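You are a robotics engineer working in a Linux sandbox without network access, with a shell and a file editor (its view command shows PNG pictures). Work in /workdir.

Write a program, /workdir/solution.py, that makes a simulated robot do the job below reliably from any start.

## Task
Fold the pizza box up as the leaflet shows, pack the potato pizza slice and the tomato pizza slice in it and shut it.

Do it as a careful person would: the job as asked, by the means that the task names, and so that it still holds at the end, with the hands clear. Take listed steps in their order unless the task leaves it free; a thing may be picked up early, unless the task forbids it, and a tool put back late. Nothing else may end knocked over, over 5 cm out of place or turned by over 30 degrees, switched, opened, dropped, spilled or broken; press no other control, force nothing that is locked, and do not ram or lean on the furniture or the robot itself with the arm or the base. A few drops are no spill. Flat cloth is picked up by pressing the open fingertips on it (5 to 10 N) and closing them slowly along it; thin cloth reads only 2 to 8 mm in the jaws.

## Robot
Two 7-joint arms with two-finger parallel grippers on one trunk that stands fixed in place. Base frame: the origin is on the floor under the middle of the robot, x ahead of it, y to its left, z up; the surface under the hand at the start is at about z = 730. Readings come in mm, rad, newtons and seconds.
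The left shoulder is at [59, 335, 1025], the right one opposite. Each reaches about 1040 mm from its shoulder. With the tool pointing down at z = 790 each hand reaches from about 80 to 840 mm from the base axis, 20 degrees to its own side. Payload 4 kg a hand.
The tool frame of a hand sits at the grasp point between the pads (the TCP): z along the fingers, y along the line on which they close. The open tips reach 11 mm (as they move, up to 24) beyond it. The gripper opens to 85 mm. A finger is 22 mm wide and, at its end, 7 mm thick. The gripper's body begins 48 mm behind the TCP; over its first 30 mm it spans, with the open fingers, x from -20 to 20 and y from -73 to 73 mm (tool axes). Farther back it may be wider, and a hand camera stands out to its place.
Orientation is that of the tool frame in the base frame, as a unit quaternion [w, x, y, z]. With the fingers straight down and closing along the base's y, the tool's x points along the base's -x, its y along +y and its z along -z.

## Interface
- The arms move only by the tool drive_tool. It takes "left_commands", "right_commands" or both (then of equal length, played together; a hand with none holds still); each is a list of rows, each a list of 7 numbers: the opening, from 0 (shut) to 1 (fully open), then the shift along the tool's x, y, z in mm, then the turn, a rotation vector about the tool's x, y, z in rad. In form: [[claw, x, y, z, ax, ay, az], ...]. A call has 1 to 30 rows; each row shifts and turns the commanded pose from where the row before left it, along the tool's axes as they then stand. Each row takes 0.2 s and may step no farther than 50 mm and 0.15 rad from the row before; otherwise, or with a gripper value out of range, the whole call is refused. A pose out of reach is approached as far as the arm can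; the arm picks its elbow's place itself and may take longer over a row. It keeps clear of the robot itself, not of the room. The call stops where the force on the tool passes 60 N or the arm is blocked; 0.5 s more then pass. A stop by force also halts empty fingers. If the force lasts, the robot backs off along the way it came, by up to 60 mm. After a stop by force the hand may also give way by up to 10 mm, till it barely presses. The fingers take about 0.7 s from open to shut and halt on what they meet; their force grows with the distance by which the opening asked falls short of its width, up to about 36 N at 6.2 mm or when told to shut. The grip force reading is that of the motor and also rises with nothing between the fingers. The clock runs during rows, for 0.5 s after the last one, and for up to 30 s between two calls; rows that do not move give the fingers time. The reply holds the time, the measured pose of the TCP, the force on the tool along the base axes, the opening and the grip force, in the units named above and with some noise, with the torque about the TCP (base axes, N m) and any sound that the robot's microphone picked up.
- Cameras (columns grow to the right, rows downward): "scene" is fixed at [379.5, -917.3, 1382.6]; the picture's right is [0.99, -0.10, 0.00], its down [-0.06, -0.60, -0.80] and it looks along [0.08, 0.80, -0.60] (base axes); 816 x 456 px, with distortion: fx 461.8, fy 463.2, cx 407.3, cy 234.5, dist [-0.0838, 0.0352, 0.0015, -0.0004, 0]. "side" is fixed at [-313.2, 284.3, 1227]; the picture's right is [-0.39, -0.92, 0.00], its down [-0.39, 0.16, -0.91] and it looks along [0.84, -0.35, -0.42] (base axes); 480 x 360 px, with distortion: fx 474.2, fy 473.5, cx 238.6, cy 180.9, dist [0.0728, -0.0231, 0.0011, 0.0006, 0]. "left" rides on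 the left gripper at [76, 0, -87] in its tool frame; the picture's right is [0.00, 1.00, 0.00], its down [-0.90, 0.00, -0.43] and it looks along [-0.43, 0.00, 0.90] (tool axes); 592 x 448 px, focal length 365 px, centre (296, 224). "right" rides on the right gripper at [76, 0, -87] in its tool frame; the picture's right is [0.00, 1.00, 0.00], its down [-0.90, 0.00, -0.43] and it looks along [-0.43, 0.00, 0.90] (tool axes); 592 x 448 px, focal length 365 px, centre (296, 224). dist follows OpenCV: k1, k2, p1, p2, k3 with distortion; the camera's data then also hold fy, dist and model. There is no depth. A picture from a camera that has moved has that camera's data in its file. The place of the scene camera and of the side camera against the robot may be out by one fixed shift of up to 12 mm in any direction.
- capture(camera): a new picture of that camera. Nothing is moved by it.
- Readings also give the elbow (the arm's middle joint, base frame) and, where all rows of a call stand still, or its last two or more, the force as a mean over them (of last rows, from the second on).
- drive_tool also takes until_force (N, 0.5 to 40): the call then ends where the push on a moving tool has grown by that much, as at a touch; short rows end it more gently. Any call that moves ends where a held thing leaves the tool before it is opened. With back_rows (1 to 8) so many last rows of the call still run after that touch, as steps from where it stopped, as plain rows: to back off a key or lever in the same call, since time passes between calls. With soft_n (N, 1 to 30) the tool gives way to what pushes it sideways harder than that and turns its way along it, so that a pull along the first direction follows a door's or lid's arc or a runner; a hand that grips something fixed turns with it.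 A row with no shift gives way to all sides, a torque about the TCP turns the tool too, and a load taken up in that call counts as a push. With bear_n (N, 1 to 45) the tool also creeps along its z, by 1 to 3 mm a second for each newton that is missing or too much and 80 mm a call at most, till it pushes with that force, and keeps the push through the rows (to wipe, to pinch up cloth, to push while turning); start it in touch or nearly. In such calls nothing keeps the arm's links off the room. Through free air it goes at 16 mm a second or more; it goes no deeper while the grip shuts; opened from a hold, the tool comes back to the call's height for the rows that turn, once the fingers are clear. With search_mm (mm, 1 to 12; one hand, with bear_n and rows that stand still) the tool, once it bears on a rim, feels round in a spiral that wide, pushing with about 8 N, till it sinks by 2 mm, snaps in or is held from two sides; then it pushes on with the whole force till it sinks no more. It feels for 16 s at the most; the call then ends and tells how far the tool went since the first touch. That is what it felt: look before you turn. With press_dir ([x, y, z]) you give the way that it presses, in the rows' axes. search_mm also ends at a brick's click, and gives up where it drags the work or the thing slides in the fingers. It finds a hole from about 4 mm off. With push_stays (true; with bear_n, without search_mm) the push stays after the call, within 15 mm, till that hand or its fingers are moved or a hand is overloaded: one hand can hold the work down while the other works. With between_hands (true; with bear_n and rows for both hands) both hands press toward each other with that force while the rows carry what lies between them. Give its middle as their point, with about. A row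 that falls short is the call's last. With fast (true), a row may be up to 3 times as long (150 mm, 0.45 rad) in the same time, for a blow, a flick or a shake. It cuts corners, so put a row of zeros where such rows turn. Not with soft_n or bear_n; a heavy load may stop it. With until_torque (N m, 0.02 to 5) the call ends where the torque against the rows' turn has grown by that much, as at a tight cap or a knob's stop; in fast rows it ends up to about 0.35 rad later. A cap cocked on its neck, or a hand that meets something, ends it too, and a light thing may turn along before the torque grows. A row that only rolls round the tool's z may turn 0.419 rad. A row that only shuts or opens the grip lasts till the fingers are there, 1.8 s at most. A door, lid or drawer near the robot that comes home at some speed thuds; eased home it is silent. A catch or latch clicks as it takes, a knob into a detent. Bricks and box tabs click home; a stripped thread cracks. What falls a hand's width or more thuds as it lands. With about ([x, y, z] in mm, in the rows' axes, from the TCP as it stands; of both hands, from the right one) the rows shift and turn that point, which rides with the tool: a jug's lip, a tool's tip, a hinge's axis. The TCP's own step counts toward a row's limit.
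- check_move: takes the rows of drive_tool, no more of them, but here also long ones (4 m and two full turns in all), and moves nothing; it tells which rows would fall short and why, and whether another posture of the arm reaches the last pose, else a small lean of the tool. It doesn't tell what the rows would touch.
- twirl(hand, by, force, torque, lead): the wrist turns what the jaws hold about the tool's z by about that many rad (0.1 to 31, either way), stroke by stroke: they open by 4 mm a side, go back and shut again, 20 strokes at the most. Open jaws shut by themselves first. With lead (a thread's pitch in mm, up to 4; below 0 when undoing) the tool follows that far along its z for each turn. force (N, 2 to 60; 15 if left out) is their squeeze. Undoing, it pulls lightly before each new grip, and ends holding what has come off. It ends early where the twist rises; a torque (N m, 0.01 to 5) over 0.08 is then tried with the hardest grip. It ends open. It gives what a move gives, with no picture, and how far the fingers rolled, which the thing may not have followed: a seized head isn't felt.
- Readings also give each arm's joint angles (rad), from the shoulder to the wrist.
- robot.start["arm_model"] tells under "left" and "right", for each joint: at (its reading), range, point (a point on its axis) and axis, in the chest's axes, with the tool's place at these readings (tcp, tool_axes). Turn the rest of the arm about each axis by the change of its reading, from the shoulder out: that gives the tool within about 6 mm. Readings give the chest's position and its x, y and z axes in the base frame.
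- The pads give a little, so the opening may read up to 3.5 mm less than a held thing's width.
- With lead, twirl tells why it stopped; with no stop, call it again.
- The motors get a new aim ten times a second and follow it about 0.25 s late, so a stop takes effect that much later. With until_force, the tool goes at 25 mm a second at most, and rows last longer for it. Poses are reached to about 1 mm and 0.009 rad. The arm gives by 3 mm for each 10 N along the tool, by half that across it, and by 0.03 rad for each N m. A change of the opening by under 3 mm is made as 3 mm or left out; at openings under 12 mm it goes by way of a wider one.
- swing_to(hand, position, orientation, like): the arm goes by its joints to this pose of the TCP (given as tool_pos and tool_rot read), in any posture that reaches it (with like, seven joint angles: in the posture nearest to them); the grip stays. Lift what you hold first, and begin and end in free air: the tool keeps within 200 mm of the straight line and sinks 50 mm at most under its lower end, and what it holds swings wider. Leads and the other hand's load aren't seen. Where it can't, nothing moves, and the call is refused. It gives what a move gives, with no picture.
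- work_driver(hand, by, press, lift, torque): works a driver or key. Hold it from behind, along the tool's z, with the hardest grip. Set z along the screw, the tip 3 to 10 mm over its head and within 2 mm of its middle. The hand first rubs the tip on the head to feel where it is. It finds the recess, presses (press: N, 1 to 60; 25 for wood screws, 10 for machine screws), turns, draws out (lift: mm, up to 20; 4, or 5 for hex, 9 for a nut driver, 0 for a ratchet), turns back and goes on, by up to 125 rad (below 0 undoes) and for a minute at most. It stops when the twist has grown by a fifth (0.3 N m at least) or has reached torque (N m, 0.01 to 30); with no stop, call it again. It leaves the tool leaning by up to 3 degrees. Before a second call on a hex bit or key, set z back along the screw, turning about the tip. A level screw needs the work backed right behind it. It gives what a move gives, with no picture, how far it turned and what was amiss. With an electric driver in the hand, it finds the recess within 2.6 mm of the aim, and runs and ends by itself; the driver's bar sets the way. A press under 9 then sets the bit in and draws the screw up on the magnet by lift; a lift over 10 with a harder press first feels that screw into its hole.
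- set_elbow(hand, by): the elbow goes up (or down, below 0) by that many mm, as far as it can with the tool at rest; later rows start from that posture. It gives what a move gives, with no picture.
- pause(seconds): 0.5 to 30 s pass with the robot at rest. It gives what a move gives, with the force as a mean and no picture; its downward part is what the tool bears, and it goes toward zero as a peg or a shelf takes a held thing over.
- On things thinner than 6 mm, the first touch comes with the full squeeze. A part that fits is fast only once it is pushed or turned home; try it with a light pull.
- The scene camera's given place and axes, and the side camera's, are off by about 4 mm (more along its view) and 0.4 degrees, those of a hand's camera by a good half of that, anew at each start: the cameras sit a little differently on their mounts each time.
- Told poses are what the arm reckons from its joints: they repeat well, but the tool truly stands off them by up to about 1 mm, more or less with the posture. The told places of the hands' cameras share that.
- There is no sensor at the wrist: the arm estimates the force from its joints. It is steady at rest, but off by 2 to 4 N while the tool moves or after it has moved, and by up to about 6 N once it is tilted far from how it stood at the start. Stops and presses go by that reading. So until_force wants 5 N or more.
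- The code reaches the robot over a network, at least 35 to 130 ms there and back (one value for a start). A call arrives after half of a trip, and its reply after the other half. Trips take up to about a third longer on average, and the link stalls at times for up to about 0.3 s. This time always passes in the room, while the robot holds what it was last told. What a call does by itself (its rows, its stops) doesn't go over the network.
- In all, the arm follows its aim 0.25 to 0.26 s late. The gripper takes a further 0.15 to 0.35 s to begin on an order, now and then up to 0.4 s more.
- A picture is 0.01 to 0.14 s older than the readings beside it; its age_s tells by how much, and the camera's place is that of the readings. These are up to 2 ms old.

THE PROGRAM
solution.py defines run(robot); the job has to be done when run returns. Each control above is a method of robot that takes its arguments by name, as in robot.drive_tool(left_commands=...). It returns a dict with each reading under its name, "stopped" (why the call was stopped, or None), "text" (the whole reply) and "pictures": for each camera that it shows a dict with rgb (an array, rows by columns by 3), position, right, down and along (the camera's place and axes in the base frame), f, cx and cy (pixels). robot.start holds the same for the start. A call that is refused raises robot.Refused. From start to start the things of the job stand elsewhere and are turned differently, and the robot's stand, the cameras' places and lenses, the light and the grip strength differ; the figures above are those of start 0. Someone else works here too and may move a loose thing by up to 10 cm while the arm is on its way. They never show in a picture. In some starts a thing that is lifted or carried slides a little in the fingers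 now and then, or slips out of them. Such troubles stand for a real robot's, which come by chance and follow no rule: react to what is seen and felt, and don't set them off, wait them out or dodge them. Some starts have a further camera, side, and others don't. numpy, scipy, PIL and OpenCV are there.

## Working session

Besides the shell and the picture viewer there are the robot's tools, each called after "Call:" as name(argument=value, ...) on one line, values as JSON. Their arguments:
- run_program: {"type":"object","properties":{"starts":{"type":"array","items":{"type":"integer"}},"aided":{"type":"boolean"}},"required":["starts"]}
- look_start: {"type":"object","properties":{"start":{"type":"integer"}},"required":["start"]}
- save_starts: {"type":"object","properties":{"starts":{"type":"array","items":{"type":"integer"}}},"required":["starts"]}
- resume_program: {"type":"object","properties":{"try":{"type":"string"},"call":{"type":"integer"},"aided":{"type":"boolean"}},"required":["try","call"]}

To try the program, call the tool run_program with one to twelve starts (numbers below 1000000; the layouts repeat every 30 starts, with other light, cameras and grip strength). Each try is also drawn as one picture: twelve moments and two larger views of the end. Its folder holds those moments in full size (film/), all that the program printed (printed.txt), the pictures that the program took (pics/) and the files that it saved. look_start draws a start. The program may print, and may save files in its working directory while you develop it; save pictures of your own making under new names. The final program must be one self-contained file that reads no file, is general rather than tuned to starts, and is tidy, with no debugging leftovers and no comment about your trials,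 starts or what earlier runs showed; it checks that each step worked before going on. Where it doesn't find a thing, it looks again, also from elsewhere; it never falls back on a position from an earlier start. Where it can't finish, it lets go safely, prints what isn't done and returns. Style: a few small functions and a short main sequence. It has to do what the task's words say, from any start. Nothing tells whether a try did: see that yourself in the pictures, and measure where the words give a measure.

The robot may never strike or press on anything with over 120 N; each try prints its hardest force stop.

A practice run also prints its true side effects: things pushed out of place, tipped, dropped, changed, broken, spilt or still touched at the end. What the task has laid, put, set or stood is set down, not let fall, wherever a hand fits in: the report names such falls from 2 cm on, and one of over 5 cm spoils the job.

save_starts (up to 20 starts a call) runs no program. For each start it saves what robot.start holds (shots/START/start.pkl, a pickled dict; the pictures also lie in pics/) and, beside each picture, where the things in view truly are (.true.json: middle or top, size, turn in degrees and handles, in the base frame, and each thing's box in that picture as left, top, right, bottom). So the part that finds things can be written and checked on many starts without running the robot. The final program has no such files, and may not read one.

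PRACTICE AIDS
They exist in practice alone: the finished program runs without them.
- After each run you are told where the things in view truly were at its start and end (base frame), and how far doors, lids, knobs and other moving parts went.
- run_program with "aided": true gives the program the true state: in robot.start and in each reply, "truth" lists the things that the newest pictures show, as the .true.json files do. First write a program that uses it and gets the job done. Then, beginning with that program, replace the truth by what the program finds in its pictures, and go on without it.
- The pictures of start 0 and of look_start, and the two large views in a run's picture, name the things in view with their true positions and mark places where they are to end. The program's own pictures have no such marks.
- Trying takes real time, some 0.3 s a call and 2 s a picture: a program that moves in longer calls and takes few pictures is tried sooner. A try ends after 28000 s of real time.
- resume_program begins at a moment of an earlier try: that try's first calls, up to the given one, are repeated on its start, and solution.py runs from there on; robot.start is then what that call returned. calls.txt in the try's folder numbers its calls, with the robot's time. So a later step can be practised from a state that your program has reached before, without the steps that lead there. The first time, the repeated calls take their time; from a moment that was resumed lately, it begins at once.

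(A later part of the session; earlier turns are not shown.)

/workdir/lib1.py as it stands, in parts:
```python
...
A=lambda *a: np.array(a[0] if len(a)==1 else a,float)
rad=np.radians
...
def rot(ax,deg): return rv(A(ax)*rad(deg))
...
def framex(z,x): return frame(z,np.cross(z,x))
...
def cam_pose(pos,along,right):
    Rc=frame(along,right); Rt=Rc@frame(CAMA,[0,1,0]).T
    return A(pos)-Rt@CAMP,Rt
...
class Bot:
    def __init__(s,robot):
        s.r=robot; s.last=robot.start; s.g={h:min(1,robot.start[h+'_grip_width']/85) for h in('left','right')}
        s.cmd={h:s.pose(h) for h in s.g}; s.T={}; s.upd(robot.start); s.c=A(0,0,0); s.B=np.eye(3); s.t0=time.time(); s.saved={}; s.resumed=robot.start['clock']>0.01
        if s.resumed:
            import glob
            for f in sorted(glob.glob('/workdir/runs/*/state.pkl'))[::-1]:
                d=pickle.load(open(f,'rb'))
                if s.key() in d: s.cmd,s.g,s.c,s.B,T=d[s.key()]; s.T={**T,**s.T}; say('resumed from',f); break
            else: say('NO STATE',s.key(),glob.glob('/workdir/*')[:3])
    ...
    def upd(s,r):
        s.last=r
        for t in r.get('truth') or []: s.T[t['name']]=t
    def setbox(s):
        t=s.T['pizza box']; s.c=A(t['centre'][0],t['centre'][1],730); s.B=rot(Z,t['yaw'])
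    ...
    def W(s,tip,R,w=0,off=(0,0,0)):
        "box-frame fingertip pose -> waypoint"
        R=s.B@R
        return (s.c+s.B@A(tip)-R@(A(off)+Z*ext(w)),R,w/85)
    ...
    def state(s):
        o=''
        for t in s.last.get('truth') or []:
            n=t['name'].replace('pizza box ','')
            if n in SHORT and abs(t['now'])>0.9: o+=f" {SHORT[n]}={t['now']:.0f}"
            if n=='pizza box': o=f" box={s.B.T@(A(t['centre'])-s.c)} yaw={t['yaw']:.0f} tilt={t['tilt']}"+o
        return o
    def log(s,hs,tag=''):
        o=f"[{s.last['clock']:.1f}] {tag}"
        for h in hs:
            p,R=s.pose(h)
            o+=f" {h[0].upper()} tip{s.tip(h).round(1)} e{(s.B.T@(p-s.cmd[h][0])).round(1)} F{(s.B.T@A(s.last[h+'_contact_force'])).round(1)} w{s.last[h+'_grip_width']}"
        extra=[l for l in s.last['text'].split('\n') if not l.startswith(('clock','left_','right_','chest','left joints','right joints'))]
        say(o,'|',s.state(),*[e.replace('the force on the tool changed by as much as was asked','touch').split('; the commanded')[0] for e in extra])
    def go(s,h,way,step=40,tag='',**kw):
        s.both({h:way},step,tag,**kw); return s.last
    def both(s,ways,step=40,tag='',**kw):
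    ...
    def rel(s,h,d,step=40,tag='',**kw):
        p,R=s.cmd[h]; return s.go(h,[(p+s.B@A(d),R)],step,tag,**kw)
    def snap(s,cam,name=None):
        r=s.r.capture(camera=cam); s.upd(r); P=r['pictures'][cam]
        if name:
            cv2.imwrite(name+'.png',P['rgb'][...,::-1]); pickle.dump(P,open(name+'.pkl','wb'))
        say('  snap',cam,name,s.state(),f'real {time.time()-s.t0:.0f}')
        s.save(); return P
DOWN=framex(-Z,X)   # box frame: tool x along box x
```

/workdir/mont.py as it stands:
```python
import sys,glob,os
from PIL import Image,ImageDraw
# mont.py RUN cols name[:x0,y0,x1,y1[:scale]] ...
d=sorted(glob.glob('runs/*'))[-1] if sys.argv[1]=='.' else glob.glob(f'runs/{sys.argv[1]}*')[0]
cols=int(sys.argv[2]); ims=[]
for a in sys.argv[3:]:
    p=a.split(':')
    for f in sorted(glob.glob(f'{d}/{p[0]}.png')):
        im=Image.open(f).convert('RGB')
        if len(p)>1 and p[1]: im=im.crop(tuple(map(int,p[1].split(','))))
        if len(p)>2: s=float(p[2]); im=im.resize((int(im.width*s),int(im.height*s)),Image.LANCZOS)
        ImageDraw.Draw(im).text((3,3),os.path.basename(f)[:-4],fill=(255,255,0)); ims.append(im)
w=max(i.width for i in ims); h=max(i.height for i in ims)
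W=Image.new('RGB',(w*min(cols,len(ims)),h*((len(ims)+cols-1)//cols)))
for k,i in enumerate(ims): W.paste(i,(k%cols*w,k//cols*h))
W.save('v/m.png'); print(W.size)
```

```bash
cd /workdir; d=$(ls -d runs/* | tail -1); cat $d/log.txt; python3 mont.py . 3 p1 p-1 a1:250,0,750,420
```

```text
[3.8]  R tip[102.7  -0.2   6.7] e[ 0.2 -0.2 -0. ] F[0.6 0.2 1.7] w80.3 |  box=[0. 0. 1.] yaw=177 tilt=0
[9.0] lift R tip[90.1 -0.5 14.7] e[ 0.4 -0.4  1.7] F[ 2.2 -0.5  5. ] w62.4 |  box=[-6.04  0.68  1.  ] yaw=177 tilt=0 RS=10 stopped in row 19 (right hand): the held thing left the tool
[11.0] back R tip[101.8  -0.4   0.1] e[ 0.3 -0.4  2.8] F[ 1.3  0.8 10.4] w72.9 |  box=[-4.05  0.79  1.  ] yaw=177 tilt=0 RS=10
[13.5] lift2 R tip[87.2 -0.   7.2] e[ 0.1  0.  -0.1] F[ 1.8 -0.9  4.3] w49.1 |  box=[-17.08   1.11   1.  ] yaw=177 tilt=0 RS=11
[15.3] close R tip[76.  -0.2  2.6] e[-0.4 -0.1  0.5] F[ 2.6 -1.6  4.2] w25.7 |  box=[-17.08   1.11   1.  ] yaw=177 tilt=0 RS=11
[18.0] pinch R tip[81.9  0.4  5.9] e[-0.6  0.4 -0.1] F[ 1.7 -0.3  2.2] w0.0 |  box=[-14.03   0.27   1.  ] yaw=177 tilt=0 RS=10
  snap right p1  box=[-14.03   0.27   1.  ] yaw=177 tilt=0 RS=10 real 36
(592, 448)
```

View /workdir/v/m.png

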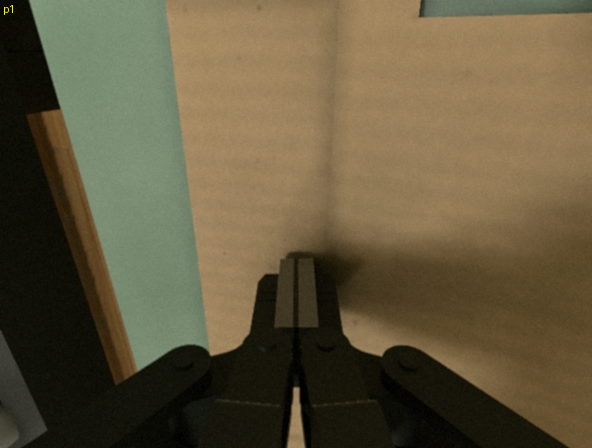

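```bash
cd /workdir; python3 - <<'E'
s=open('lib1.py').read()
s=s.replace("        s.last=r\n","        s.last={**s.last,**r}\n")
open('lib1.py','w').write(s)
E
cat > main1.py <<'E'
def hingeframe(b,org,u,cam):
    u=A(u); P0=framex(-Z,cam); sg=np.sign(P0[:,1]@u); ax=np.cross(u,Z)
    def at(ui,z,t,w,step=40): return (*b.W(A(org)+u*ui+Z*(z+7*np.sin(rad(max(t,0)))),rot(ax,t)@P0,w,(0,-sg*w/2,0)),step)
    return at
def lin(at,p,q,n): return [at(*(A(p)+(A(q)-A(p))*k/n)) for k in range(1,n+1)]
def path(at,pts):
    o=[]
    for p,q in zip(pts,pts[1:]): o+=lin(at,p[:4],q[:4],q[4])
    return o
def stick(L,phi,ui,s,z):
    e=A(L*np.cos(rad(phi))-ui,L*np.sin(rad(phi))); d=np.linalg.norm(e)
    return (ui,z,np.degrees(np.arctan2(e[1],e[0])-np.arcsin(s/d)),np.sqrt(d*d-s*s))
def side(b,h,sx,over):
    at=hingeframe(b,(86.5*sx,0,0),(sx,0,0),-Y); L=49
    b.go(h,[at(-26,90,-2,82),at(-26,8,-2,82)])
    b.go(h,path(at,[(-26,8,-2,82),(-26,-5,-2,82,3),(-22,-5,-2,70,3),(-22,-5,-2,70,2)]),tag='seat')
    b.go(h,[at(*stick(L,p,-21+p/6,1,-5)) for p in (5,10,15,20,25,30)],tag='lift')
    p=stick(L,30,-16,1,-5)
    b.go(h,path(at,[p,(-22,-2,p[2],78,2),(-26,-3,-2,82,3),(-22,-3,-2,70,3)]),tag='back')
    b.go(h,[at(*stick(L,p,-22+p/15,10,-3)) for p in range(15,61,5)],tag='lift2')
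    p=stick(L,60,-18,10,-3)
    b.go(h,path(at,[p,(-22,-2,p[2],78,2),(-24,-2,0,78,5),(-22,-2,0,60,3)]),tag='back')
    b.go(h,[at(*stick(L,p,-22,31,-2)) for p in range(45,81,7)],tag='lift3')
    p=stick(L,80,-22,31,-2)
    b.go(h,path(at,[p,(-22,-2,over,24,6)]),tag='close')
    b.go(h,path(at,[(-22,-2,over,24),(-22,4,over,24,2),(-3,6,over,0,5),(-3,6,over,0,3)]),tag='pinch')
    b.snap(h,f'p{sx}')
    b.go(h,path(at,[(-3,6,over,0),(-20,10,0,40,5),(-20,70,0,40,3)]),tag='off')
def run(robot):
    b=Bot(robot); b.setbox()
    side(b,'right',1,25)
    b.snap('scene','a0')
    b.setbox()
    side(b,'right',-1,32)
    b.snap('scene','a1')
    b.upd(robot.pause(seconds=5)); b.log(['right'])
E
cat lib1.py main1.py > solution.py
```

```text
(no output)
```

Call:
run_program(starts=[8], aided=true)

```text
start 8: the program ran to its end; ended at 54 s after 25 calls; force stops 0; side effects: none; picture: runs/009_start8/film.png
truly, at the start (base frame, mm): pizza box middle [477.0, -117.0, 731.0], turned 177.0 degrees; potato pizza slice middle [441.0, 232.0, 754.0], turned -17.0 degrees; pizza box inside top [477.0, -119.0, 733.0], turned 177.0 degrees; tomato pizza slice middle [526.0, 202.0, 754.0], turned -22.0 degrees; small serving board middle [483.0, 217.0, 736.0], turned -19.0 degrees; pizza box inner wall middle [486.0, 56.0, 731.0], turned to 0.0 degrees (shut 90.0, open 0.0); pizza box left side middle [588.0, -123.0, 731.0], turned to 0.0 degrees (shut 90.0, open 0.0); pizza box back wall middle [471.0, -234.0, 731.0], turned to -0.0 degrees (shut 90.0, open 0.0); pizza box left back ear middle [582.0, -239.0, 731.0], turned to 0.0 degrees (shut 90.0, open 0.0); pizza box wall top middle [484.0, 28.0, 731.0], turned to -0.0 degrees (shut 90.0, open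 0.0); pizza box front wall middle [483.0, 0.0, 731.0], turned to -0.0 degrees (shut 90.0, open 0.0); pizza box right side middle [365.0, -111.0, 731.0], turned to 0.0 degrees (shut 90.0, open 0.0); pizza box left front ear middle [594.0, -5.0, 731.0], turned to -0.0 degrees (shut 90.0, open 0.0); pizza box right back ear middle [360.0, -228.0, 731.0], turned to 0.0 degrees (shut 90.0, open 0.0); pizza box lid middle [465.0, -345.0, 731.0], turned to 0.0 degrees (shut 90.0, open 0.0); pizza box right front ear middle [371.0, 6.0, 731.0], turned to -0.0 degrees (shut 90.0, open 0.0)
truly, at the end (base frame, mm): pizza box middle [505.0, -118.0, 731.0], turned 177.0 degrees; potato pizza slice middle [441.0, 232.0, 754.0], turned -17.0 degrees; pizza box inside top [505.0, -119.0, 733.0], turned 177.0 degrees; tomato pizza slice middle [526.0, 202.0, 754.0], turned -22.0 degrees; pizza box left side middle [616.0, -123.0, 732.0], turned to 0.0 degrees (shut 90.0, open 0.0); pizza box left back ear middle [610.0, -239.0, 732.0], turned to 0.2 degrees (shut 90.0, open 0.0); pizza box left front ear middle [622.0, -6.0, 732.0], turned to 0.2 degrees (shut 90.0, open 0.0); pizza box back wall middle [499.0, -234.0, 731.0], turned to 0.0 degrees (shut 90.0, open 0.0); pizza box front wall middle [511.0, -1.0, 732.0], turned to 0.0 degrees (shut 90.0, open 0.0); pizza box wall top middle [512.0, 27.0, 732.0], turned to -0.0 degrees (shut 90.0, open 0.0); pizza box right side middle [394.0, -112.0, 737.0], turned to 12.3 degrees (shut 90.0, open 0.0); pizza box inner wall middle [514.0, 55.0, 732.0], turned to -0.0 degrees (shut 90.0, open 0.0); pizza box leaflet middle [809.0, -71.0, 863.0], turned -77.0 degrees; small serving board middle [483.0, 217.0, 736.0], turned -19.0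 degrees; pizza box right back ear middle [388.0, -228.0, 737.0], turned to 0.0 degrees (shut 90.0, open 0.0); pizza box right front ear middle [400.0, 5.0, 737.0], turned to 0.0 degrees (shut 90.0, open 0.0)
truly, parts that move: pizza box inner wall turns from 90 (shut) to 0 (open) degrees: 0 at the start, 0 to 0 on the way, -0 at the end; pizza box left side turns from 90 (shut) to 0 (open) degrees: 0 at the start, 0 to 0.2 on the way, 0 at the end; pizza box back wall turns from 90 (shut) to 0 (open) degrees: -0 at the start, -0 to -0 on the way, 0 at the end; pizza box left back ear turns from 90 (shut) to 0 (open) degrees: 0 at the start, 0 to 0.2 on the way, 0.2 at the end; pizza box wall top turns from 90 (shut) to 0 (open) degrees: -0 at the start, -0 to -0 on the way, -0 at the end; pizza box front wall turns from 90 (shut) to 0 (open) degrees: -0 at the start, -0 to 0.2 on the way, 0 at the end; pizza box right side turns from 90 (shut) to 0 (open) degrees: 0 at the start, 0 to 16.6 on the way, 12.3 at the end; pizza box left front ear turns from 90 (shut) to 0 (open) degrees: -0 at the start, -0 to 0.2 on the way, 0.2 at the end
```

```bash
cd /workdir; d=$(ls -d runs/* | tail -1); cat $d/log.txt; python3 mont.py . 3 p1 p-1 a1:250,0,750,420
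```

```text
[3.6]  R tip[102.1  -0.8   6.5] e[ 0.5 -0.7 -0.2] F[0.9 0.3 1.8] w82.3 |  box=[0. 0. 1.] yaw=177 tilt=0
[5.8] seat R tip[101.5  -1.    1.7] e[ 2.  -1.   7.3] F[ 5.9  1.6 17. ] w72.2 |  box=[1.   0.05 1.  ] yaw=177 tilt=0
[8.1] lift R tip[98.1 -1.2 13.5] e[-1.5 -1.2  4. ] F[ 0.7 -0.4  3.7] w64.4 |  box=[3.   0.16 1.  ] yaw=177 tilt=0 RS=4 stopped in row 6 (right hand): the held thing left the tool
[10.2] back R tip[102.6  -0.8   1.5] e[ 3.  -0.8  5.2] F[ 6.3 -0.8 14.9] w71.8 |  box=[2.  0.1 1. ] yaw=177 tilt=0 RS=4
[13.1] lift2 R tip[90.9 -0.1 21. ] e[-0.2 -0.   0.6] F[ 1.9 -1.2  3.4] w69.4 |  box=[-12.14   2.37   1.  ] yaw=177 tilt=0 RS=16 stopped in row 10 (right hand): the held thing left the tool
[15.6] back R tip[94.8 -0.7  0.6] e[ 0.4 -0.7  2.2] F[2.6 0.4 7.5] w61.6 |  box=[-11.09   1.42   1.  ] yaw=177 tilt=0 RS=16
[18.5] lift3 R tip[85.2 -0.6 13.1] e[-0.8 -0.6  2.1] F[1.4 0.3 3.5] w48.4 |  box=[-24.12   1.74   1.  ] yaw=177 tilt=0 RS=17 stopped in row 6 (right hand): the held thing left the tool
[20.2] close R tip[75.9 -0.4  6.2] e[ 0.5 -0.3  0.1] F[ 1.5 -1.5  4.5] w24.6 |  box=[-21.08   0.9    1.  ] yaw=177 tilt=0 RS=16
[22.8] pinch R tip[83.3  0.2  8.6] e[-0.3  0.1 -0.4] F[-0.3 -0.   1.6] w0.0 |  box=[-21.08   0.9    2.  ] yaw=177 tilt=0 RS=16
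  snap right p1  box=[-21.08   0.9    2.  ] yaw=177 tilt=0 RS=16 real 50
[25.1] off R tip[86.2 -0.4 70.4] e[-0.4 -0.3  0.3] F[ 1.8 -0.6  1.9] w40.6 |  box=[-20.08   0.95   1.  ] yaw=177 tilt=0 RS=12
  snap scene a0  box=[-20.08   0.95   1.  ] yaw=177 tilt=0 RS=12 real 54
[27.5]  R tip[-102.5   -0.1    6.7] e[-1.1 -0.1 -0.2] F[0.9 0.1 1.5] w82.7 |  box=[0. 0. 1.] yaw=177 tilt=0 RS=12
[29.7] seat R tip[-102.6   -0.4    1.2] e[-3.1 -0.4  6.7] F[-0.4  1.3 12.7] w72.5 |  box=[-3.   -0.16  1.  ] yaw=177 tilt=0 RS=12
[31.9] lift R tip[-99.9  -0.2  10.2] e[-0.2 -0.2  0.6] F[ 0.1 -0.3  4.2] w64.4 |  box=[-7.99 -0.42  1.  ] yaw=177 tilt=0 RS=12
[34.8] back R tip[-106.6   -0.6    2.9] e[-6.8 -0.5  7.9] F[1.7 0.3 2.5] w67.5 |  box=[-5.99 -0.31  2.  ] yaw=177 tilt=0 RS=12 stopped in row 8 (right hand): the held thing left the tool
[37.3] lift2 R tip[-92.1   0.1  19.4] e[0.4 0.1 0.9] F[0.5 0.5 2.5] w60.5 |  box=[-7.99 -0.42  1.  ] yaw=177 tilt=0 RS=12
[40.0] back R tip[-97.4   0.1   3.1] e[-2.8  0.1  5.5] F[-2.1  1.2  9.3] w58.1 |  box=[-8.99 -0.47  1.  ] yaw=177 tilt=0 RS=12
[41.7] lift3 R tip[-87.1   0.3  11.9] e[-0.9  0.3  0.8] F[1.  1.9 2.8] w48.8 |  box=[-9.99 -0.52  1.  ] yaw=177 tilt=0 RS=12
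[43.5] close R tip[-74.5   0.2   8.5] e[0.1 0.1 0.4] F[-0.7  2.5  3.7] w24.6 |  box=[-7.94 -1.42  1.  ] yaw=177 tilt=0 RS=12
[46.0] pinch R tip[-83.9   0.2   9. ] e[-0.5  0.2 -0.7] F[ 0.8 -0.2  0.6] w0.0 |  box=[-7.94 -1.42  1.  ] yaw=177 tilt=0 RS=12
  snap right p-1  box=[-7.94 -1.42  1.  ] yaw=177 tilt=0 RS=12 real 98
[48.3] off R tip[-86.    0.3  69.6] e[ 0.6  0.2 -0.5] F[0.7 0.  1.5] w40.6 |  box=[-7.94 -1.42  1.  ] yaw=177 tilt=0 RS=12
  snap scene a1  box=[-7.94 -1.42  1.  ] yaw=177 tilt=0 RS=12 real 102
[54.0]  R tip[-86.4   0.3  69.7] e[ 0.2  0.2 -0.4] F[0.7 0.2 1.9] w40.6 |  box=[-7.94 -1.42  1.  ] yaw=177 tilt=0 RS=12
(1776, 448)
```

View /workdir/v/m.png

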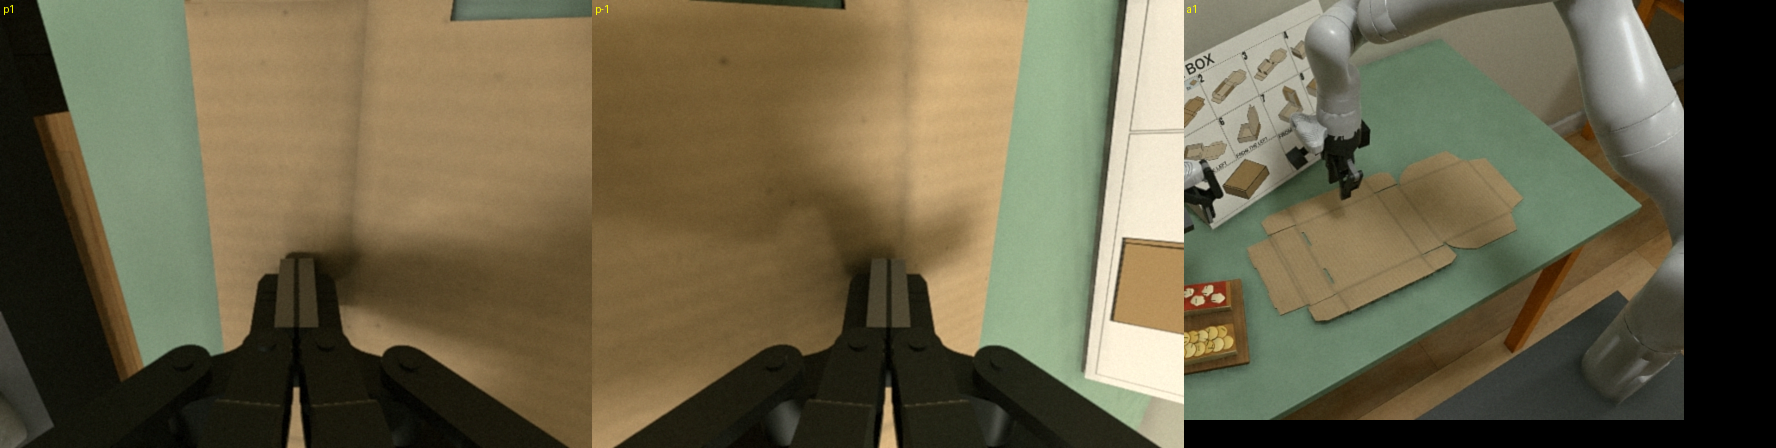

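```bash
cd /workdir; cat > main1.py <<'E'
def run(robot):
    b=Bot(robot); b.setbox()
    H=rot(X,30)@DOWN
    for sx in (-1,1):
        P=lambda u,z: b.W((sx*(86.5+11+u),10,z),DOWN)
        if sx==-1:
            b.both({'left':[b.W((0,-10,150),H),b.W((0,-10,12),H)],'right':[b.W((-155,10,150),DOWN),P(57,4)]})
        else:
            b.go('right',[P(-150,130)[:1]+(None,),b.W((-60,70,130),DOWN),b.W((100,70,130),DOWN),P(57,60),P(57,4)])
        b.both({'left':[b.W((0,-10,-13),H)],'right':[P(55,-1.5)]},4)
        b.both({'left':[b.W((4*sx,-10,-13),H)],'right':[P(42,-1.5)]},4,tag='load')
        b.go('right',[P(41,z) for z in (2,6,10,14)],10,tag='lift1')
        b.go('right',[P(57,12),P(57,3),P(55,-1)],10,tag='reseat')
        b.go('right',[P(42,-1)],4,tag='load')
        arc=lambda a,r,dz: P(50*np.cos(rad(a))-r,50*np.sin(rad(a))-dz)
        b.go('right',[arc(a,8,6) for a in (12,18,24,30)],10,tag='a30')
        b.go('right',[arc(a,7,8) for a in (38,46,54,60)],10,tag='a60')
        if sx==-1:
            for u,z in [(20,35),(45,30),(-4,35),(30,35),(-14,35),(20,35),(-22,33),(20,35),(-30,31),(20,35)]:
                b.go('right',[P(u,z)],8,tag=f'u{u}')
        else:
            for u,z in [(0,35),(-20,33),(20,35)]:
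                b.go('right',[P(u,z)],8,tag=f'u{u}')
        b.go('right',[P(20,90)])
        b.snap('scene',f'a{sx}')
        if sx==-1: b.cmd['right']=b.cmd['right']
    b.upd(robot.pause(seconds=5)); b.log(['right'])
E
sed -i "s/P(-150,130)\[:1\]+(None,),//" main1.py
cat lib1.py main1.py > solution.py
```

```text
(no output)
```

Call:
run_program(starts=[8], aided=true)

```text
start 8: the program ran to its end; ended at 56 s after 34 calls; force stops 0; side effects: pizza box is still touched; picture: runs/010_start8/film.png
truly, at the start (base frame, mm): pizza box middle [477.0, -117.0, 731.0], turned 177.0 degrees; potato pizza slice middle [441.0, 232.0, 754.0], turned -17.0 degrees; pizza box inside top [477.0, -119.0, 733.0], turned 177.0 degrees; tomato pizza slice middle [526.0, 202.0, 754.0], turned -22.0 degrees; small serving board middle [483.0, 217.0, 736.0], turned -19.0 degrees; pizza box inner wall middle [486.0, 56.0, 731.0], turned to 0.0 degrees (shut 90.0, open 0.0); pizza box left side middle [588.0, -123.0, 731.0], turned to 0.0 degrees (shut 90.0, open 0.0); pizza box back wall middle [471.0, -234.0, 731.0], turned to -0.0 degrees (shut 90.0, open 0.0); pizza box left back ear middle [582.0, -239.0, 731.0], turned to 0.0 degrees (shut 90.0, open 0.0); pizza box wall top middle [484.0, 28.0, 731.0], turned to -0.0 degrees (shut 90.0, open 0.0); pizza box front wall middle [483.0, 0.0, 731.0], turned to -0.0 degrees (shut 90.0, open 0.0); pizza box right side middle [365.0, -111.0, 731.0], turned to 0.0 degrees (shut 90.0, open 0.0); pizza box left front ear middle [594.0, -5.0, 731.0], turned to -0.0 degrees (shut 90.0, open 0.0); pizza box right back ear middle [360.0, -228.0, 731.0], turned to 0.0 degrees (shut 90.0, open 0.0);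 pizza box lid middle [465.0, -345.0, 731.0], turned to 0.0 degrees (shut 90.0, open 0.0); pizza box right front ear middle [371.0, 6.0, 731.0], turned to -0.0 degrees (shut 90.0, open 0.0)
truly, at the end (base frame, mm): pizza box middle [480.0, -121.0, 731.0], turned 177.0 degrees; potato pizza slice middle [441.0, 232.0, 754.0], turned -17.0 degrees; pizza box inside top [480.0, -123.0, 733.0], turned 177.0 degrees; tomato pizza slice middle [526.0, 202.0, 754.0], turned -22.0 degrees; pizza box front wall middle [486.0, -4.0, 731.0], turned to 0.0 degrees (shut 90.0, open 0.0); pizza box left side middle [589.0, -127.0, 743.0], turned to 27.9 degrees (shut 90.0, open 0.0); pizza box right side middle [369.0, -115.0, 731.0], turned to 0.0 degrees (shut 90.0, open 0.0); pizza box wall top middle [488.0, 24.0, 732.0], turned to -0.0 degrees (shut 90.0, open 0.0); pizza box back wall middle [474.0, -238.0, 731.0], turned to 0.1 degrees (shut 90.0, open 0.0); pizza box left front ear middle [595.0, -9.0, 743.0], turned to 0.0 degrees (shut 90.0, open 0.0); pizza box right front ear middle [375.0, 2.0, 732.0], turned to 0.0 degrees (shut 90.0, open 0.0); pizza box inner wall middle [489.0, 52.0, 732.0], turned to -0.0 degrees (shut 90.0, open 0.0); pizza box right back ear middle [363.0, -231.0, 732.0], turned to 0.1 degrees (shut 90.0, open 0.0); pizza box left back ear middle [583.0, -243.0, 743.0], turned to 0.0 degrees (shut 90.0, open 0.0); pizza box lid middle [469.0, -349.0, 732.0], turned to -0.0 degrees (shut 90.0, open 0.0); pizza box right lid wing middle [367.0, -347.0, 732.0], turned to -0.0 degrees (shut 90.0, open 0.0)
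truly, parts that move: pizza box inner wall turns from 90 (shut) to 0 (open) degrees: 0 at the start, 0 to 0 on the way, -0 at the end; pizza box left side turns from 90 (shut) to 0 (open) degrees: 0 at the start, 0 to 59.5 on the way, 27.9 at the end; pizza box back wall turns from 90 (shut) to 0 (open) degrees: -0 at the start, -0 to 0.1 on the way, 0.1 at the end; pizza box left back ear turns from 90 (shut) to 0 (open) degrees: 0 at the start, 0 to 0 on the way, 0 at the end; pizza box wall top turns from 90 (shut) to 0 (open) degrees: -0 at the start, -0 to -0 on the way, -0 at the end; pizza box front wall turns from 90 (shut) to 0 (open) degrees: -0 at the start, -0 to -0 on the way, 0 at the end; pizza box right side turns from 90 (shut) to 0 (open) degrees: 0 at the start, 0 to 0.1 on the way, 0 at the end; pizza box left front ear turns from 90 (shut) to 0 (open) degrees: -0 at the start, -0 to -0 on the way, 0 at the end
```

```bash
cd /workdir; d=$(ls -d runs/* | tail -1); cat $d/log.txt; python3 mont.py . 2 'a*:250,0,750,420'
```

```text
[3.0]  L tip[-0.4 -9.6 11.9] e[-0.4  0.4 -0.1] F[-0.7 -3.6 -0.2] w0.0 R tip[-154.7   10.4    4.1] e[-0.2  0.4  0.1] F[ 1.2 -0.5  0.6] w0.0 |  box=[0. 0. 1.] yaw=177 tilt=0
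[4.9]  L tip[-1.  -9.3  3.7] e[-0.9  0.5 16.6] F[  6.  -10.8  29.3] w0.0 R tip[-152.6   10.3   -0. ] e[-0.   0.3  1.5] F[-0.5 -0.1  3.7] w0.0 |  box=[0. 0. 1.] yaw=177 tilt=0
[6.3] load L tip[-2.1 -8.2  3.8] e[ 1.9  1.6 16.6] F[  9.1 -10.1  29.9] w0.0 R tip[-148.8   10.9    0.7] e[-8.7  1.   2.2] F[-13.6   0.3   1.3] w0.0 |  box=[-1.1   1.94  1.  ] yaw=177 tilt=0
[7.7] lift1 R tip[-146.2   11.7   15. ] e[-7.2  1.8  1. ] F[-13.7  -1.3  -0.6] w0.0 |  box=[-1.1   1.94  1.  ] yaw=177 tilt=0 LS=17
[9.8] reseat R tip[-152.5   10.5    0.2] e[0.  0.5 1.2] F[2.4 0.  6.2] w0.0 |  box=[-1.1   1.94  1.  ] yaw=177 tilt=0 LS=2
[11.2] load R tip[-148.6   10.4    1.1] e[-8.6  0.5  2.1] F[-12.2  -1.5   0.9] w0.0 |  box=[-1.1   1.94  1.  ] yaw=177 tilt=0 LS=3
[12.5] a30 R tip[-142.7   11.2   22.1] e[-9.3  1.3  3.1] F[-13.7  -1.    2.4] w0.0 |  box=[-1.16  2.94  1.  ] yaw=177 tilt=0 LS=28
[13.9] a60 R tip[-124.4   11.2   42.1] e[-8.4  1.2  6.8] F[-10.2   0.7   9.8] w0.0 |  box=[-1.16  2.94  1.  ] yaw=177 tilt=0 LS=60
[14.7] u20 R tip[-125.3   11.2   41.5] e[-7.4  1.3  6.5] F[-9.2  1.3  9.5] w0.0 |  box=[-1.16  2.94  1.  ] yaw=177 tilt=0 LS=58
[16.1] u45 R tip[-142.2   10.5   29.4] e[ 0.4  0.6 -0.6] F[1.  0.1 1.3] w0.0 |  box=[-1.16  2.94  1.  ] yaw=177 tilt=0 LS=28
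[18.0] u-4 R tip[-94.   10.4  35. ] e[-0.4  0.4 -0. ] F[0.2 0.2 1. ] w0.0 |  box=[-1.16  2.94  1.  ] yaw=177 tilt=0 LS=28
[20.3] u30 R tip[-127.7   10.7   34.9] e[-0.1  0.7 -0.1] F[ 0.6  0.1 -0.2] w0.0 |  box=[-1.16  2.94  1.  ] yaw=177 tilt=0 LS=28
[22.1] u-14 R tip[-84.6  10.   35.6] e[-1.  -0.   0.6] F[-0.2  0.2  1.3] w0.0 |  box=[-1.16  2.94  1.  ] yaw=177 tilt=0 LS=28
[23.6] u20 R tip[-117.6   10.1   34.9] e[-0.1  0.2 -0.1] F[ 1.7 -0.8  2.1] w0.0 |  box=[-1.16  2.94  1.  ] yaw=177 tilt=0 LS=28
[25.4] u-22 R tip[-76.5  10.5  33.7] e[-1.   0.5  0.7] F[ 0.6 -0.6  1.8] w0.0 |  box=[-2.15  2.89  1.  ] yaw=177 tilt=0 LS=28
[27.1] u20 R tip[-117.4    9.6   35.4] e[ 0.1 -0.3  0.4] F[1.3 0.8 0.4] w0.0 |  box=[-2.15  2.89  1.  ] yaw=177 tilt=0 LS=28
[29.1] u-30 R tip[-68.3  10.4  31.8] e[-0.7  0.4  0.8] F[-0.1  0.9  1.2] w0.0 |  box=[-2.15  2.89  1.  ] yaw=177 tilt=0 LS=28
[31.0] u20 R tip[-118.    10.4   35.5] e[-0.4  0.4  0.5] F[ 0.8 -0.5  1.9] w0.0 |  box=[-2.15  2.89  1.  ] yaw=177 tilt=0 LS=28
[32.2]  R tip[-118.5   10.5   91.1] e[-0.9  0.5  1.1] F[-0.   2.   0.9] w0.0 |  box=[-2.15  2.89  1.  ] yaw=177 tilt=0 LS=28
  snap scene a-1  box=[-2.15  2.89  1.  ] yaw=177 tilt=0 LS=28 real 71
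[35.4]  R tip[154.7  10.1   4.5] e[0.3 0.1 0.5] F[ 1.  -0.5  2.1] w0.0 |  box=[-2.21  3.89  1.  ] yaw=177 tilt=0 LS=28
[36.4]  L tip[-3.1 -6.4  3.9] e[-2.9  3.3 16.7] F[ 2.6 -5.5 26.8] w0.0 R tip[152.7   9.3   0.2] e[ 0.2 -0.7  1.7] F[2.6 0.1 5.7] w0.0 |  box=[-2.21  3.89  1.  ] yaw=177 tilt=0 LS=28
[37.7] load L tip[-3.1 -6.5  4. ] e[-6.7  3.2 16.8] F[-3.1 -3.3 24.2] w0.0 R tip[145.    9.7   0.2] e[ 5.3 -0.3  1.7] F[13.1 -0.3  8.5] w0.0 |  box=[-2.21  3.89  1.  ] yaw=177 tilt=0 LS=28
[39.1] lift1 R tip[138.2  10.1  14.3] e[-0.3  0.1  0.3] F[ 0.8  0.4 -0.2] w0.0 |  box=[-3.21  3.84  1.  ] yaw=177 tilt=0 LS=28
[40.4] reseat R tip[151.9   9.7  -0.1] e[-0.6 -0.3  0.9] F[ 1.1 -0.2  3.7] w0.0 |  box=[-3.21  3.84  1.  ] yaw=177 tilt=0 LS=28
[41.8] load R tip[144.4  10.5   0.2] e[4.8 0.5 1.2] F[10.5  0.2  6.4] w0.0 |  box=[-3.21  3.84  1.  ] yaw=177 tilt=0 LS=28
[43.1] a30 R tip[131.9  10.   18.8] e[-0.9  0.  -0.2] F[0.6 1.7 0.7] w0.0 |  box=[-3.21  3.84  1.  ] yaw=177 tilt=0 LS=28
[44.7] a60 R tip[114.6   9.7  35.4] e[-0.9 -0.3  0.1] F[0.6 0.9 1.2] w0.0 |  box=[-3.21  3.84  1.  ] yaw=177 tilt=0 LS=28
[45.8] u0 R tip[96.8 10.2 35.7] e[-0.6  0.3  0.7] F[-0.1 -0.5  0.2] w0.0 |  box=[-3.21  3.84  1.  ] yaw=177 tilt=0 LS=28
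[47.0] u-20 R tip[76.1 10.1 32.9] e[-1.4  0.1 -0.1] F[ 1.5 -0.   0.9] w0.0 |  box=[-3.21  3.84  1.  ] yaw=177 tilt=0 LS=28
[48.8] u20 R tip[116.6   9.7  35. ] e[-0.8 -0.3 -0. ] F[-0.3  0.5  1.5] w0.0 |  box=[-3.21  3.84  1.  ] yaw=177 tilt=0 LS=28
[49.9]  R tip[116.1  10.3  90.5] e[-1.3  0.4  0.5] F[-0.   0.4  0.4] w0.0 |  box=[-3.21  3.84  1.  ] yaw=177 tilt=0 LS=28
  snap scene a1  box=[-3.21  3.84  1.  ] yaw=177 tilt=0 LS=28 real 116
[55.5]  R tip[116.4  10.3  90.3] e[-1.1  0.3  0.3] F[0.1 0.4 0.5] w0.0 |  box=[-3.21  3.84  1.  ] yaw=177 tilt=0 LS=28
(1000, 420)
```

View /workdir/v/m.png

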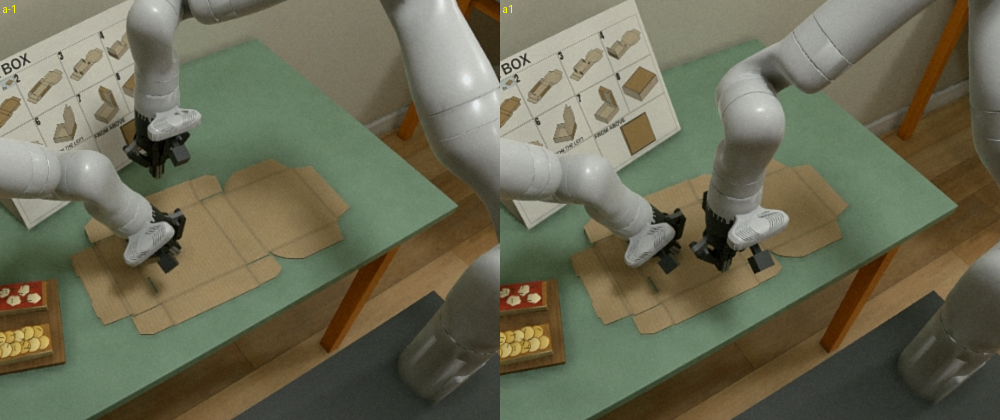

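```bash
cd /workdir; sed -i "s/ w{s.last\[h+'_grip_width'\]}\"/ w{s.last[h+'_grip_width']} g{s.last[h+'_gripper_force']}\"/; s/{t\['now'\]:.0f}/{t['now']:.1f}/; s/abs(t\['now'\])>0.9/abs(t['now'])>0.45/" lib1.py
cat > main1.py <<'E'
def run(robot):
    b=Bot(robot); b.setbox()
    H=rot(X,30)@DOWN
    b.both({'left':[b.W((0,-10,150),H),b.W((0,-10,12),H)],'right':[b.W((0,120,150),DOWN),b.W((0,120,6),DOWN)]})
    b.both({'left':[b.W((0,-13,-14),H)],'right':[b.W((0,120,-0.5),DOWN)]},4)
    b.rel('right',(0,20,0),4,'slide'); b.rel('right',(0,-20,0),4,'slide')
    sx=1
    P=lambda u,z,R=DOWN: b.W((sx*(86.5+11+u),0,z),R)
    b.go('right',[b.W((0,120,40),DOWN),b.W((150,80,40),DOWN),P(57,40),P(57,3)])
    b.go('right',[P(55,0.5)],4)
    b.both({'left':[b.W((6*sx,-13,-14),H)],'right':[P(41,0.5)]},4,tag='load')
    for z in (2,3.5,5,7,10): b.go('right',[P(41,z)],10,tag=f'z{z}')
    b.go('right',[P(60,12),P(60,40)])
    w=80; P0=rot(Y,6)@framex(-Z,-Y); sg=np.sign(P0[0,1])
    Q=lambda u,z: b.W((86.5+u,40,z),P0,w,(0,sg*w/2,0))
    b.go('right',[Q(60,40),Q(56,4)])
    b.go('right',[Q(55,0.5)],4)
    b.go('right',[Q(43,0.5)],4,tag='load')
    for z in (2,3.5,5,7,10,15): b.go('right',[Q(43,z)],10,tag=f'z{z}')
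E
cat lib1.py main1.py > solution.py
```

```text
(no output)
```

Call:
run_program(starts=[8], aided=true)

```text
start 8: the program ran to its end; ended at 29 s after 22 calls; force stops 0; side effects: pizza box is still touched; picture: runs/011_start8/film.png
truly, at the start (base frame, mm): pizza box middle [477.0, -117.0, 731.0], turned 177.0 degrees; potato pizza slice middle [441.0, 232.0, 754.0], turned -17.0 degrees; pizza box inside top [477.0, -119.0, 733.0], turned 177.0 degrees; tomato pizza slice middle [526.0, 202.0, 754.0], turned -22.0 degrees; small serving board middle [483.0, 217.0, 736.0], turned -19.0 degrees; pizza box inner wall middle [486.0, 56.0, 731.0], turned to 0.0 degrees (shut 90.0, open 0.0); pizza box left side middle [588.0, -123.0, 731.0], turned to 0.0 degrees (shut 90.0, open 0.0); pizza box back wall middle [471.0, -234.0, 731.0], turned to -0.0 degrees (shut 90.0, open 0.0); pizza box left back ear middle [582.0, -239.0, 731.0], turned to 0.0 degrees (shut 90.0, open 0.0); pizza box wall top middle [484.0, 28.0, 731.0], turned to -0.0 degrees (shut 90.0, open 0.0); pizza box front wall middle [483.0, 0.0, 731.0], turned to -0.0 degrees (shut 90.0, open 0.0); pizza box right side middle [365.0, -111.0, 731.0], turned to 0.0 degrees (shut 90.0, open 0.0); pizza box left front ear middle [594.0, -5.0, 731.0], turned to -0.0 degrees (shut 90.0, open 0.0); pizza box right back ear middle [360.0, -228.0, 731.0], turned to 0.0 degrees (shut 90.0, open 0.0); pizza box lid middle [465.0, -345.0, 731.0], turned to 0.0 degrees (shut 90.0, open 0.0); pizza box right front ear middle [371.0, 6.0, 731.0], turned to -0.0 degrees (shut 90.0, open 0.0)
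truly, at the end (base frame, mm): pizza box middle [480.0, -118.0, 731.0], turned 177.0 degrees; potato pizza slice middle [441.0, 232.0, 754.0], turned -17.0 degrees; pizza box inside top [479.0, -120.0, 733.0], turned 177.0 degrees; tomato pizza slice middle [526.0, 202.0, 754.0], turned -22.0 degrees; pizza box right side middle [368.0, -113.0, 732.0], turned to 0.3 degrees (shut 90.0, open 0.0); pizza box right back ear middle [363.0, -229.0, 732.0], turned to 0.2 degrees (shut 90.0, open 0.0); pizza box front wall middle [485.0, -2.0, 732.0], turned to 0.2 degrees (shut 90.0, open 0.0); pizza box left side middle [591.0, -123.0, 732.0], turned to 0.1 degrees (shut 90.0, open 0.0); pizza box wall top middle [486.0, 27.0, 732.0], turned to -0.0 degrees (shut 90.0, open 0.0); pizza box back wall middle [474.0, -235.0, 731.0], turned to 0.1 degrees (shut 90.0, open 0.0); pizza box right front ear middle [373.0, 4.0, 732.0], turned to 0.2 degrees (shut 90.0, open 0.0); pizza box left front ear middle [596.0, -6.0, 732.0], turned to 0.2 degrees (shut 90.0, open 0.0); pizza box inner wall middle [487.0, 55.0, 732.0], turned to -0.0 degrees (shut 90.0, open 0.0); pizza box left back ear middle [586.0, -239.0, 732.0], turned to 0.2 degrees (shut 90.0, open 0.0); pizza box right lid wing middle [368.0, -345.0, 732.0], turned to 0.0 degrees (shut 90.0, open 0.0); pizza box lid middle [469.0, -346.0, 732.0], turned to -0.0 degrees (shut 90.0, open 0.0)
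truly, parts that move: pizza box inner wall turns from 90 (shut) to 0 (open) degrees: 0 at the start, 0 to 0 on the way, -0 at the end; pizza box left side turns from 90 (shut) to 0 (open) degrees: 0 at the start, 0 to 0.1 on the way, 0.1 at the end; pizza box back wall turns from 90 (shut) to 0 (open) degrees: -0 at the start, -0 to 0.1 on the way, 0.1 at the end; pizza box left back ear turns from 90 (shut) to 0 (open) degrees: 0 at the start, 0 to 0.2 on the way, 0.2 at the end; pizza box wall top turns from 90 (shut) to 0 (open) degrees: -0 at the start, -0 to -0 on the way, -0 at the end; pizza box front wall turns from 90 (shut) to 0 (open) degrees: -0 at the start, -0 to 0.2 on the way, 0.2 at the end; pizza box right side turns from 90 (shut) to 0 (open) degrees: 0 at the start, 0 to 8.5 on the way, 0.3 at the end; pizza box left front ear turns from 90 (shut) to 0 (open) degrees: -0 at the start, -0 to 0.2 on the way, 0.2 at the end
```

```bash
cd /workdir; d=$(ls -d runs/* | tail -1); cat $d/log.txt
```

```text
[3.0]  L tip[-0.3 -9.2 11.5] e[-0.4  0.7 -0.6] F[-0.7 -3.7 -0.1] w0.0 g28.1 R tip[  0.1 119.6   6.1] e[ 0.1 -0.4  0.1] F[ 1.4 -0.2  0.8] w0.0 g19.3 |  box=[0. 0. 1.] yaw=177 tilt=0
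[5.0]  L tip[ -0.3 -10.4   3.7] e[-0.2  2.2 17.5] F[ 7.1 -8.8 30.4] w0.0 g28.2 R tip[ -0.2 119.9   2.9] e[-0.2 -0.1  3.4] F[2.1 0.9 7.4] w0.0 g26.4 |  box=[0. 0. 1.] yaw=177 tilt=0
[6.5] slide R tip[ -0.4 137.    3. ] e[-0.3 -2.9  3.5] F[ 1.7 -1.6  7.7] w0.0 g26.1 |  box=[0. 0. 1.] yaw=177 tilt=0
[8.1] slide R tip[ -0.4 122.4   2.9] e[-0.4  2.2  3.4] F[0.7 4.5 7.9] w0.0 g25.8 |  box=[0. 0. 1.] yaw=177 tilt=0
[11.4]  R tip[153.6  -0.1   2.8] e[-0.9 -0.1 -0.2] F[-0.6  0.2  1.9] w0.0 g19.2 |  box=[0. 0. 1.] yaw=177 tilt=0
[12.1]  R tip[151.7  -0.1   1. ] e[-0.8 -0.1  0.5] F[1.  0.3 1.1] w0.0 g19.6 |  box=[0. 0. 1.] yaw=177 tilt=0
[13.5] load L tip[-1.9 -9.8  3.7] e[-7.6  2.7 17.4] F[-1.3 -6.3 25.3] w0.0 g28.3 R tip[145.    1.2   0.9] e[6.2 1.1 0.4] F[12.2 -0.5  3.1] w0.0 g25.2 |  box=[-2.05  0.89  1.  ] yaw=177 tilt=0
[14.2] z2 R tip[145.1   1.2   1. ] e[ 6.2  1.1 -1. ] F[11.9 -0.7  1.4] w0.0 g26.1 |  box=[-2.05  0.89  1.  ] yaw=177 tilt=0
[15.0] z3.5 R tip[144.9   1.2   1.9] e[ 6.   1.1 -1.6] F[11.  -0.6  0.1] w0.0 g25.6 |  box=[-2.05  0.89  1.  ] yaw=177 tilt=0 RS=1.2
[15.8] z5 R tip[144.7   1.5   3.6] e[ 5.8  1.4 -1.4] F[10.9 -0.4 -0.2] w0.0 g25.7 |  box=[-2.05  0.89  1.  ] yaw=177 tilt=0 RS=3.1
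[16.5] z7 R tip[144.6   1.4   5.1] e[ 5.7  1.3 -1.9] F[10.8  0.1  0.1] w0.0 g25.7 |  box=[-2.05  0.89  1.  ] yaw=177 tilt=0 RS=4.7
[17.3] z10 R tip[144.    1.4   8.3] e[ 5.1  1.2 -1.7] F[11.   0.6 -0.5] w0.0 g25.8 |  box=[-2.05  0.89  1.  ] yaw=177 tilt=0 RS=8.5
[18.2]  R tip[156.2  -0.5  40.8] e[-1.2 -0.4  0.8] F[ 0.4 -0.2  0.2] w0.0 g19.8 |  box=[-2.05  0.89  1.  ] yaw=177 tilt=0
[22.1]  R tip[102.2  39.8   8.3] e[-0.5 -0.2  0.1] F[0.8 0.9 1.9] w80.0 g0.1 |  box=[-2.05  0.89  1.  ] yaw=177 tilt=0
[22.9]  R tip[102.1  39.8   5.1] e[ 0.4 -0.2  0.4] F[0.6 0.1 1.8] w80.0 g0.0 |  box=[-2.05  0.89  1.  ] yaw=177 tilt=0
[24.1] load R tip[92.7 39.4  4.6] e[ 2.8 -0.6 -0.4] F[ 6.  -1.3  2.4] w80.7 g2.3 |  box=[-2.05  0.89  1.  ] yaw=177 tilt=0
[24.8] z2 R tip[93.  39.3  5.9] e[ 3.2 -0.7 -0.4] F[ 6.1 -2.2  1.1] w80.3 g2.3 |  box=[-2.05  0.89  1.  ] yaw=177 tilt=0 RS=1.3
[25.6] z3.5 R tip[92.9 39.3  6.6] e[ 3.1 -0.7 -1.2] F[ 6.3 -2.1  0.1] w80.3 g1.9 |  box=[-2.05  0.89  1.  ] yaw=177 tilt=0 RS=2.6
[26.3] z5 R tip[92.9 39.5  7.8] e[ 3.1 -0.5 -1.5] F[ 6.1 -1.8 -0.4] w80.3 g2.6 |  box=[-2.05  0.89  1.  ] yaw=177 tilt=0 RS=3.8
[27.1] z7 R tip[92.6 39.5  9.9] e[ 2.8 -0.5 -1.4] F[ 5.7 -1.1 -0.8] w80.3 g1.8 |  box=[-3.05  0.84  1.  ] yaw=177 tilt=0 RS=5.9
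[27.8] z10 R tip[89.3 40.  14.2] e[-0.4 -0.   0. ] F[0.8 0.2 2. ] w80.0 g0.0 |  box=[-3.05  0.84  1.  ] yaw=177 tilt=0
[28.6] z15 R tip[89.7 39.  19.7] e[-0.  -1.   0.5] F[0.4 0.5 0.8] w80.0 g0.0 |  box=[-3.05  0.84  1.  ] yaw=177 tilt=0
```

```bash
cd /workdir; cat > main1.py <<'E'
def run(robot):
    b=Bot(robot)
    pr=A(450,-200,950)
    D=framex(-Z,-X)
    p,R=cam_pose([450,130,1030],-Y,-X)
    b.both({'left':[(A(450,250,1050),None),(p,R)],'right':[(pr,D,0)]})
    b.snap('left','h0')
    b.go('right',[(pr,rot(Z,-90)@D,0)]); b.snap('left','h1')
    b.go('right',[(pr,rot(Z,-90)@D,1)]*6); b.snap('left','h2')
    p,R=cam_pose([450,-20,965],-Y,-X)
    b.both({'left':[(p,R)],'right':[(pr,rot(Z,-90)@D,0.0)]*6}); b.snap('left','h3')
    b.go('right',[(pr,D,0)]); b.snap('left','h4')
E
cat lib1.py main1.py > solution.py
```

```text
(no output)
```

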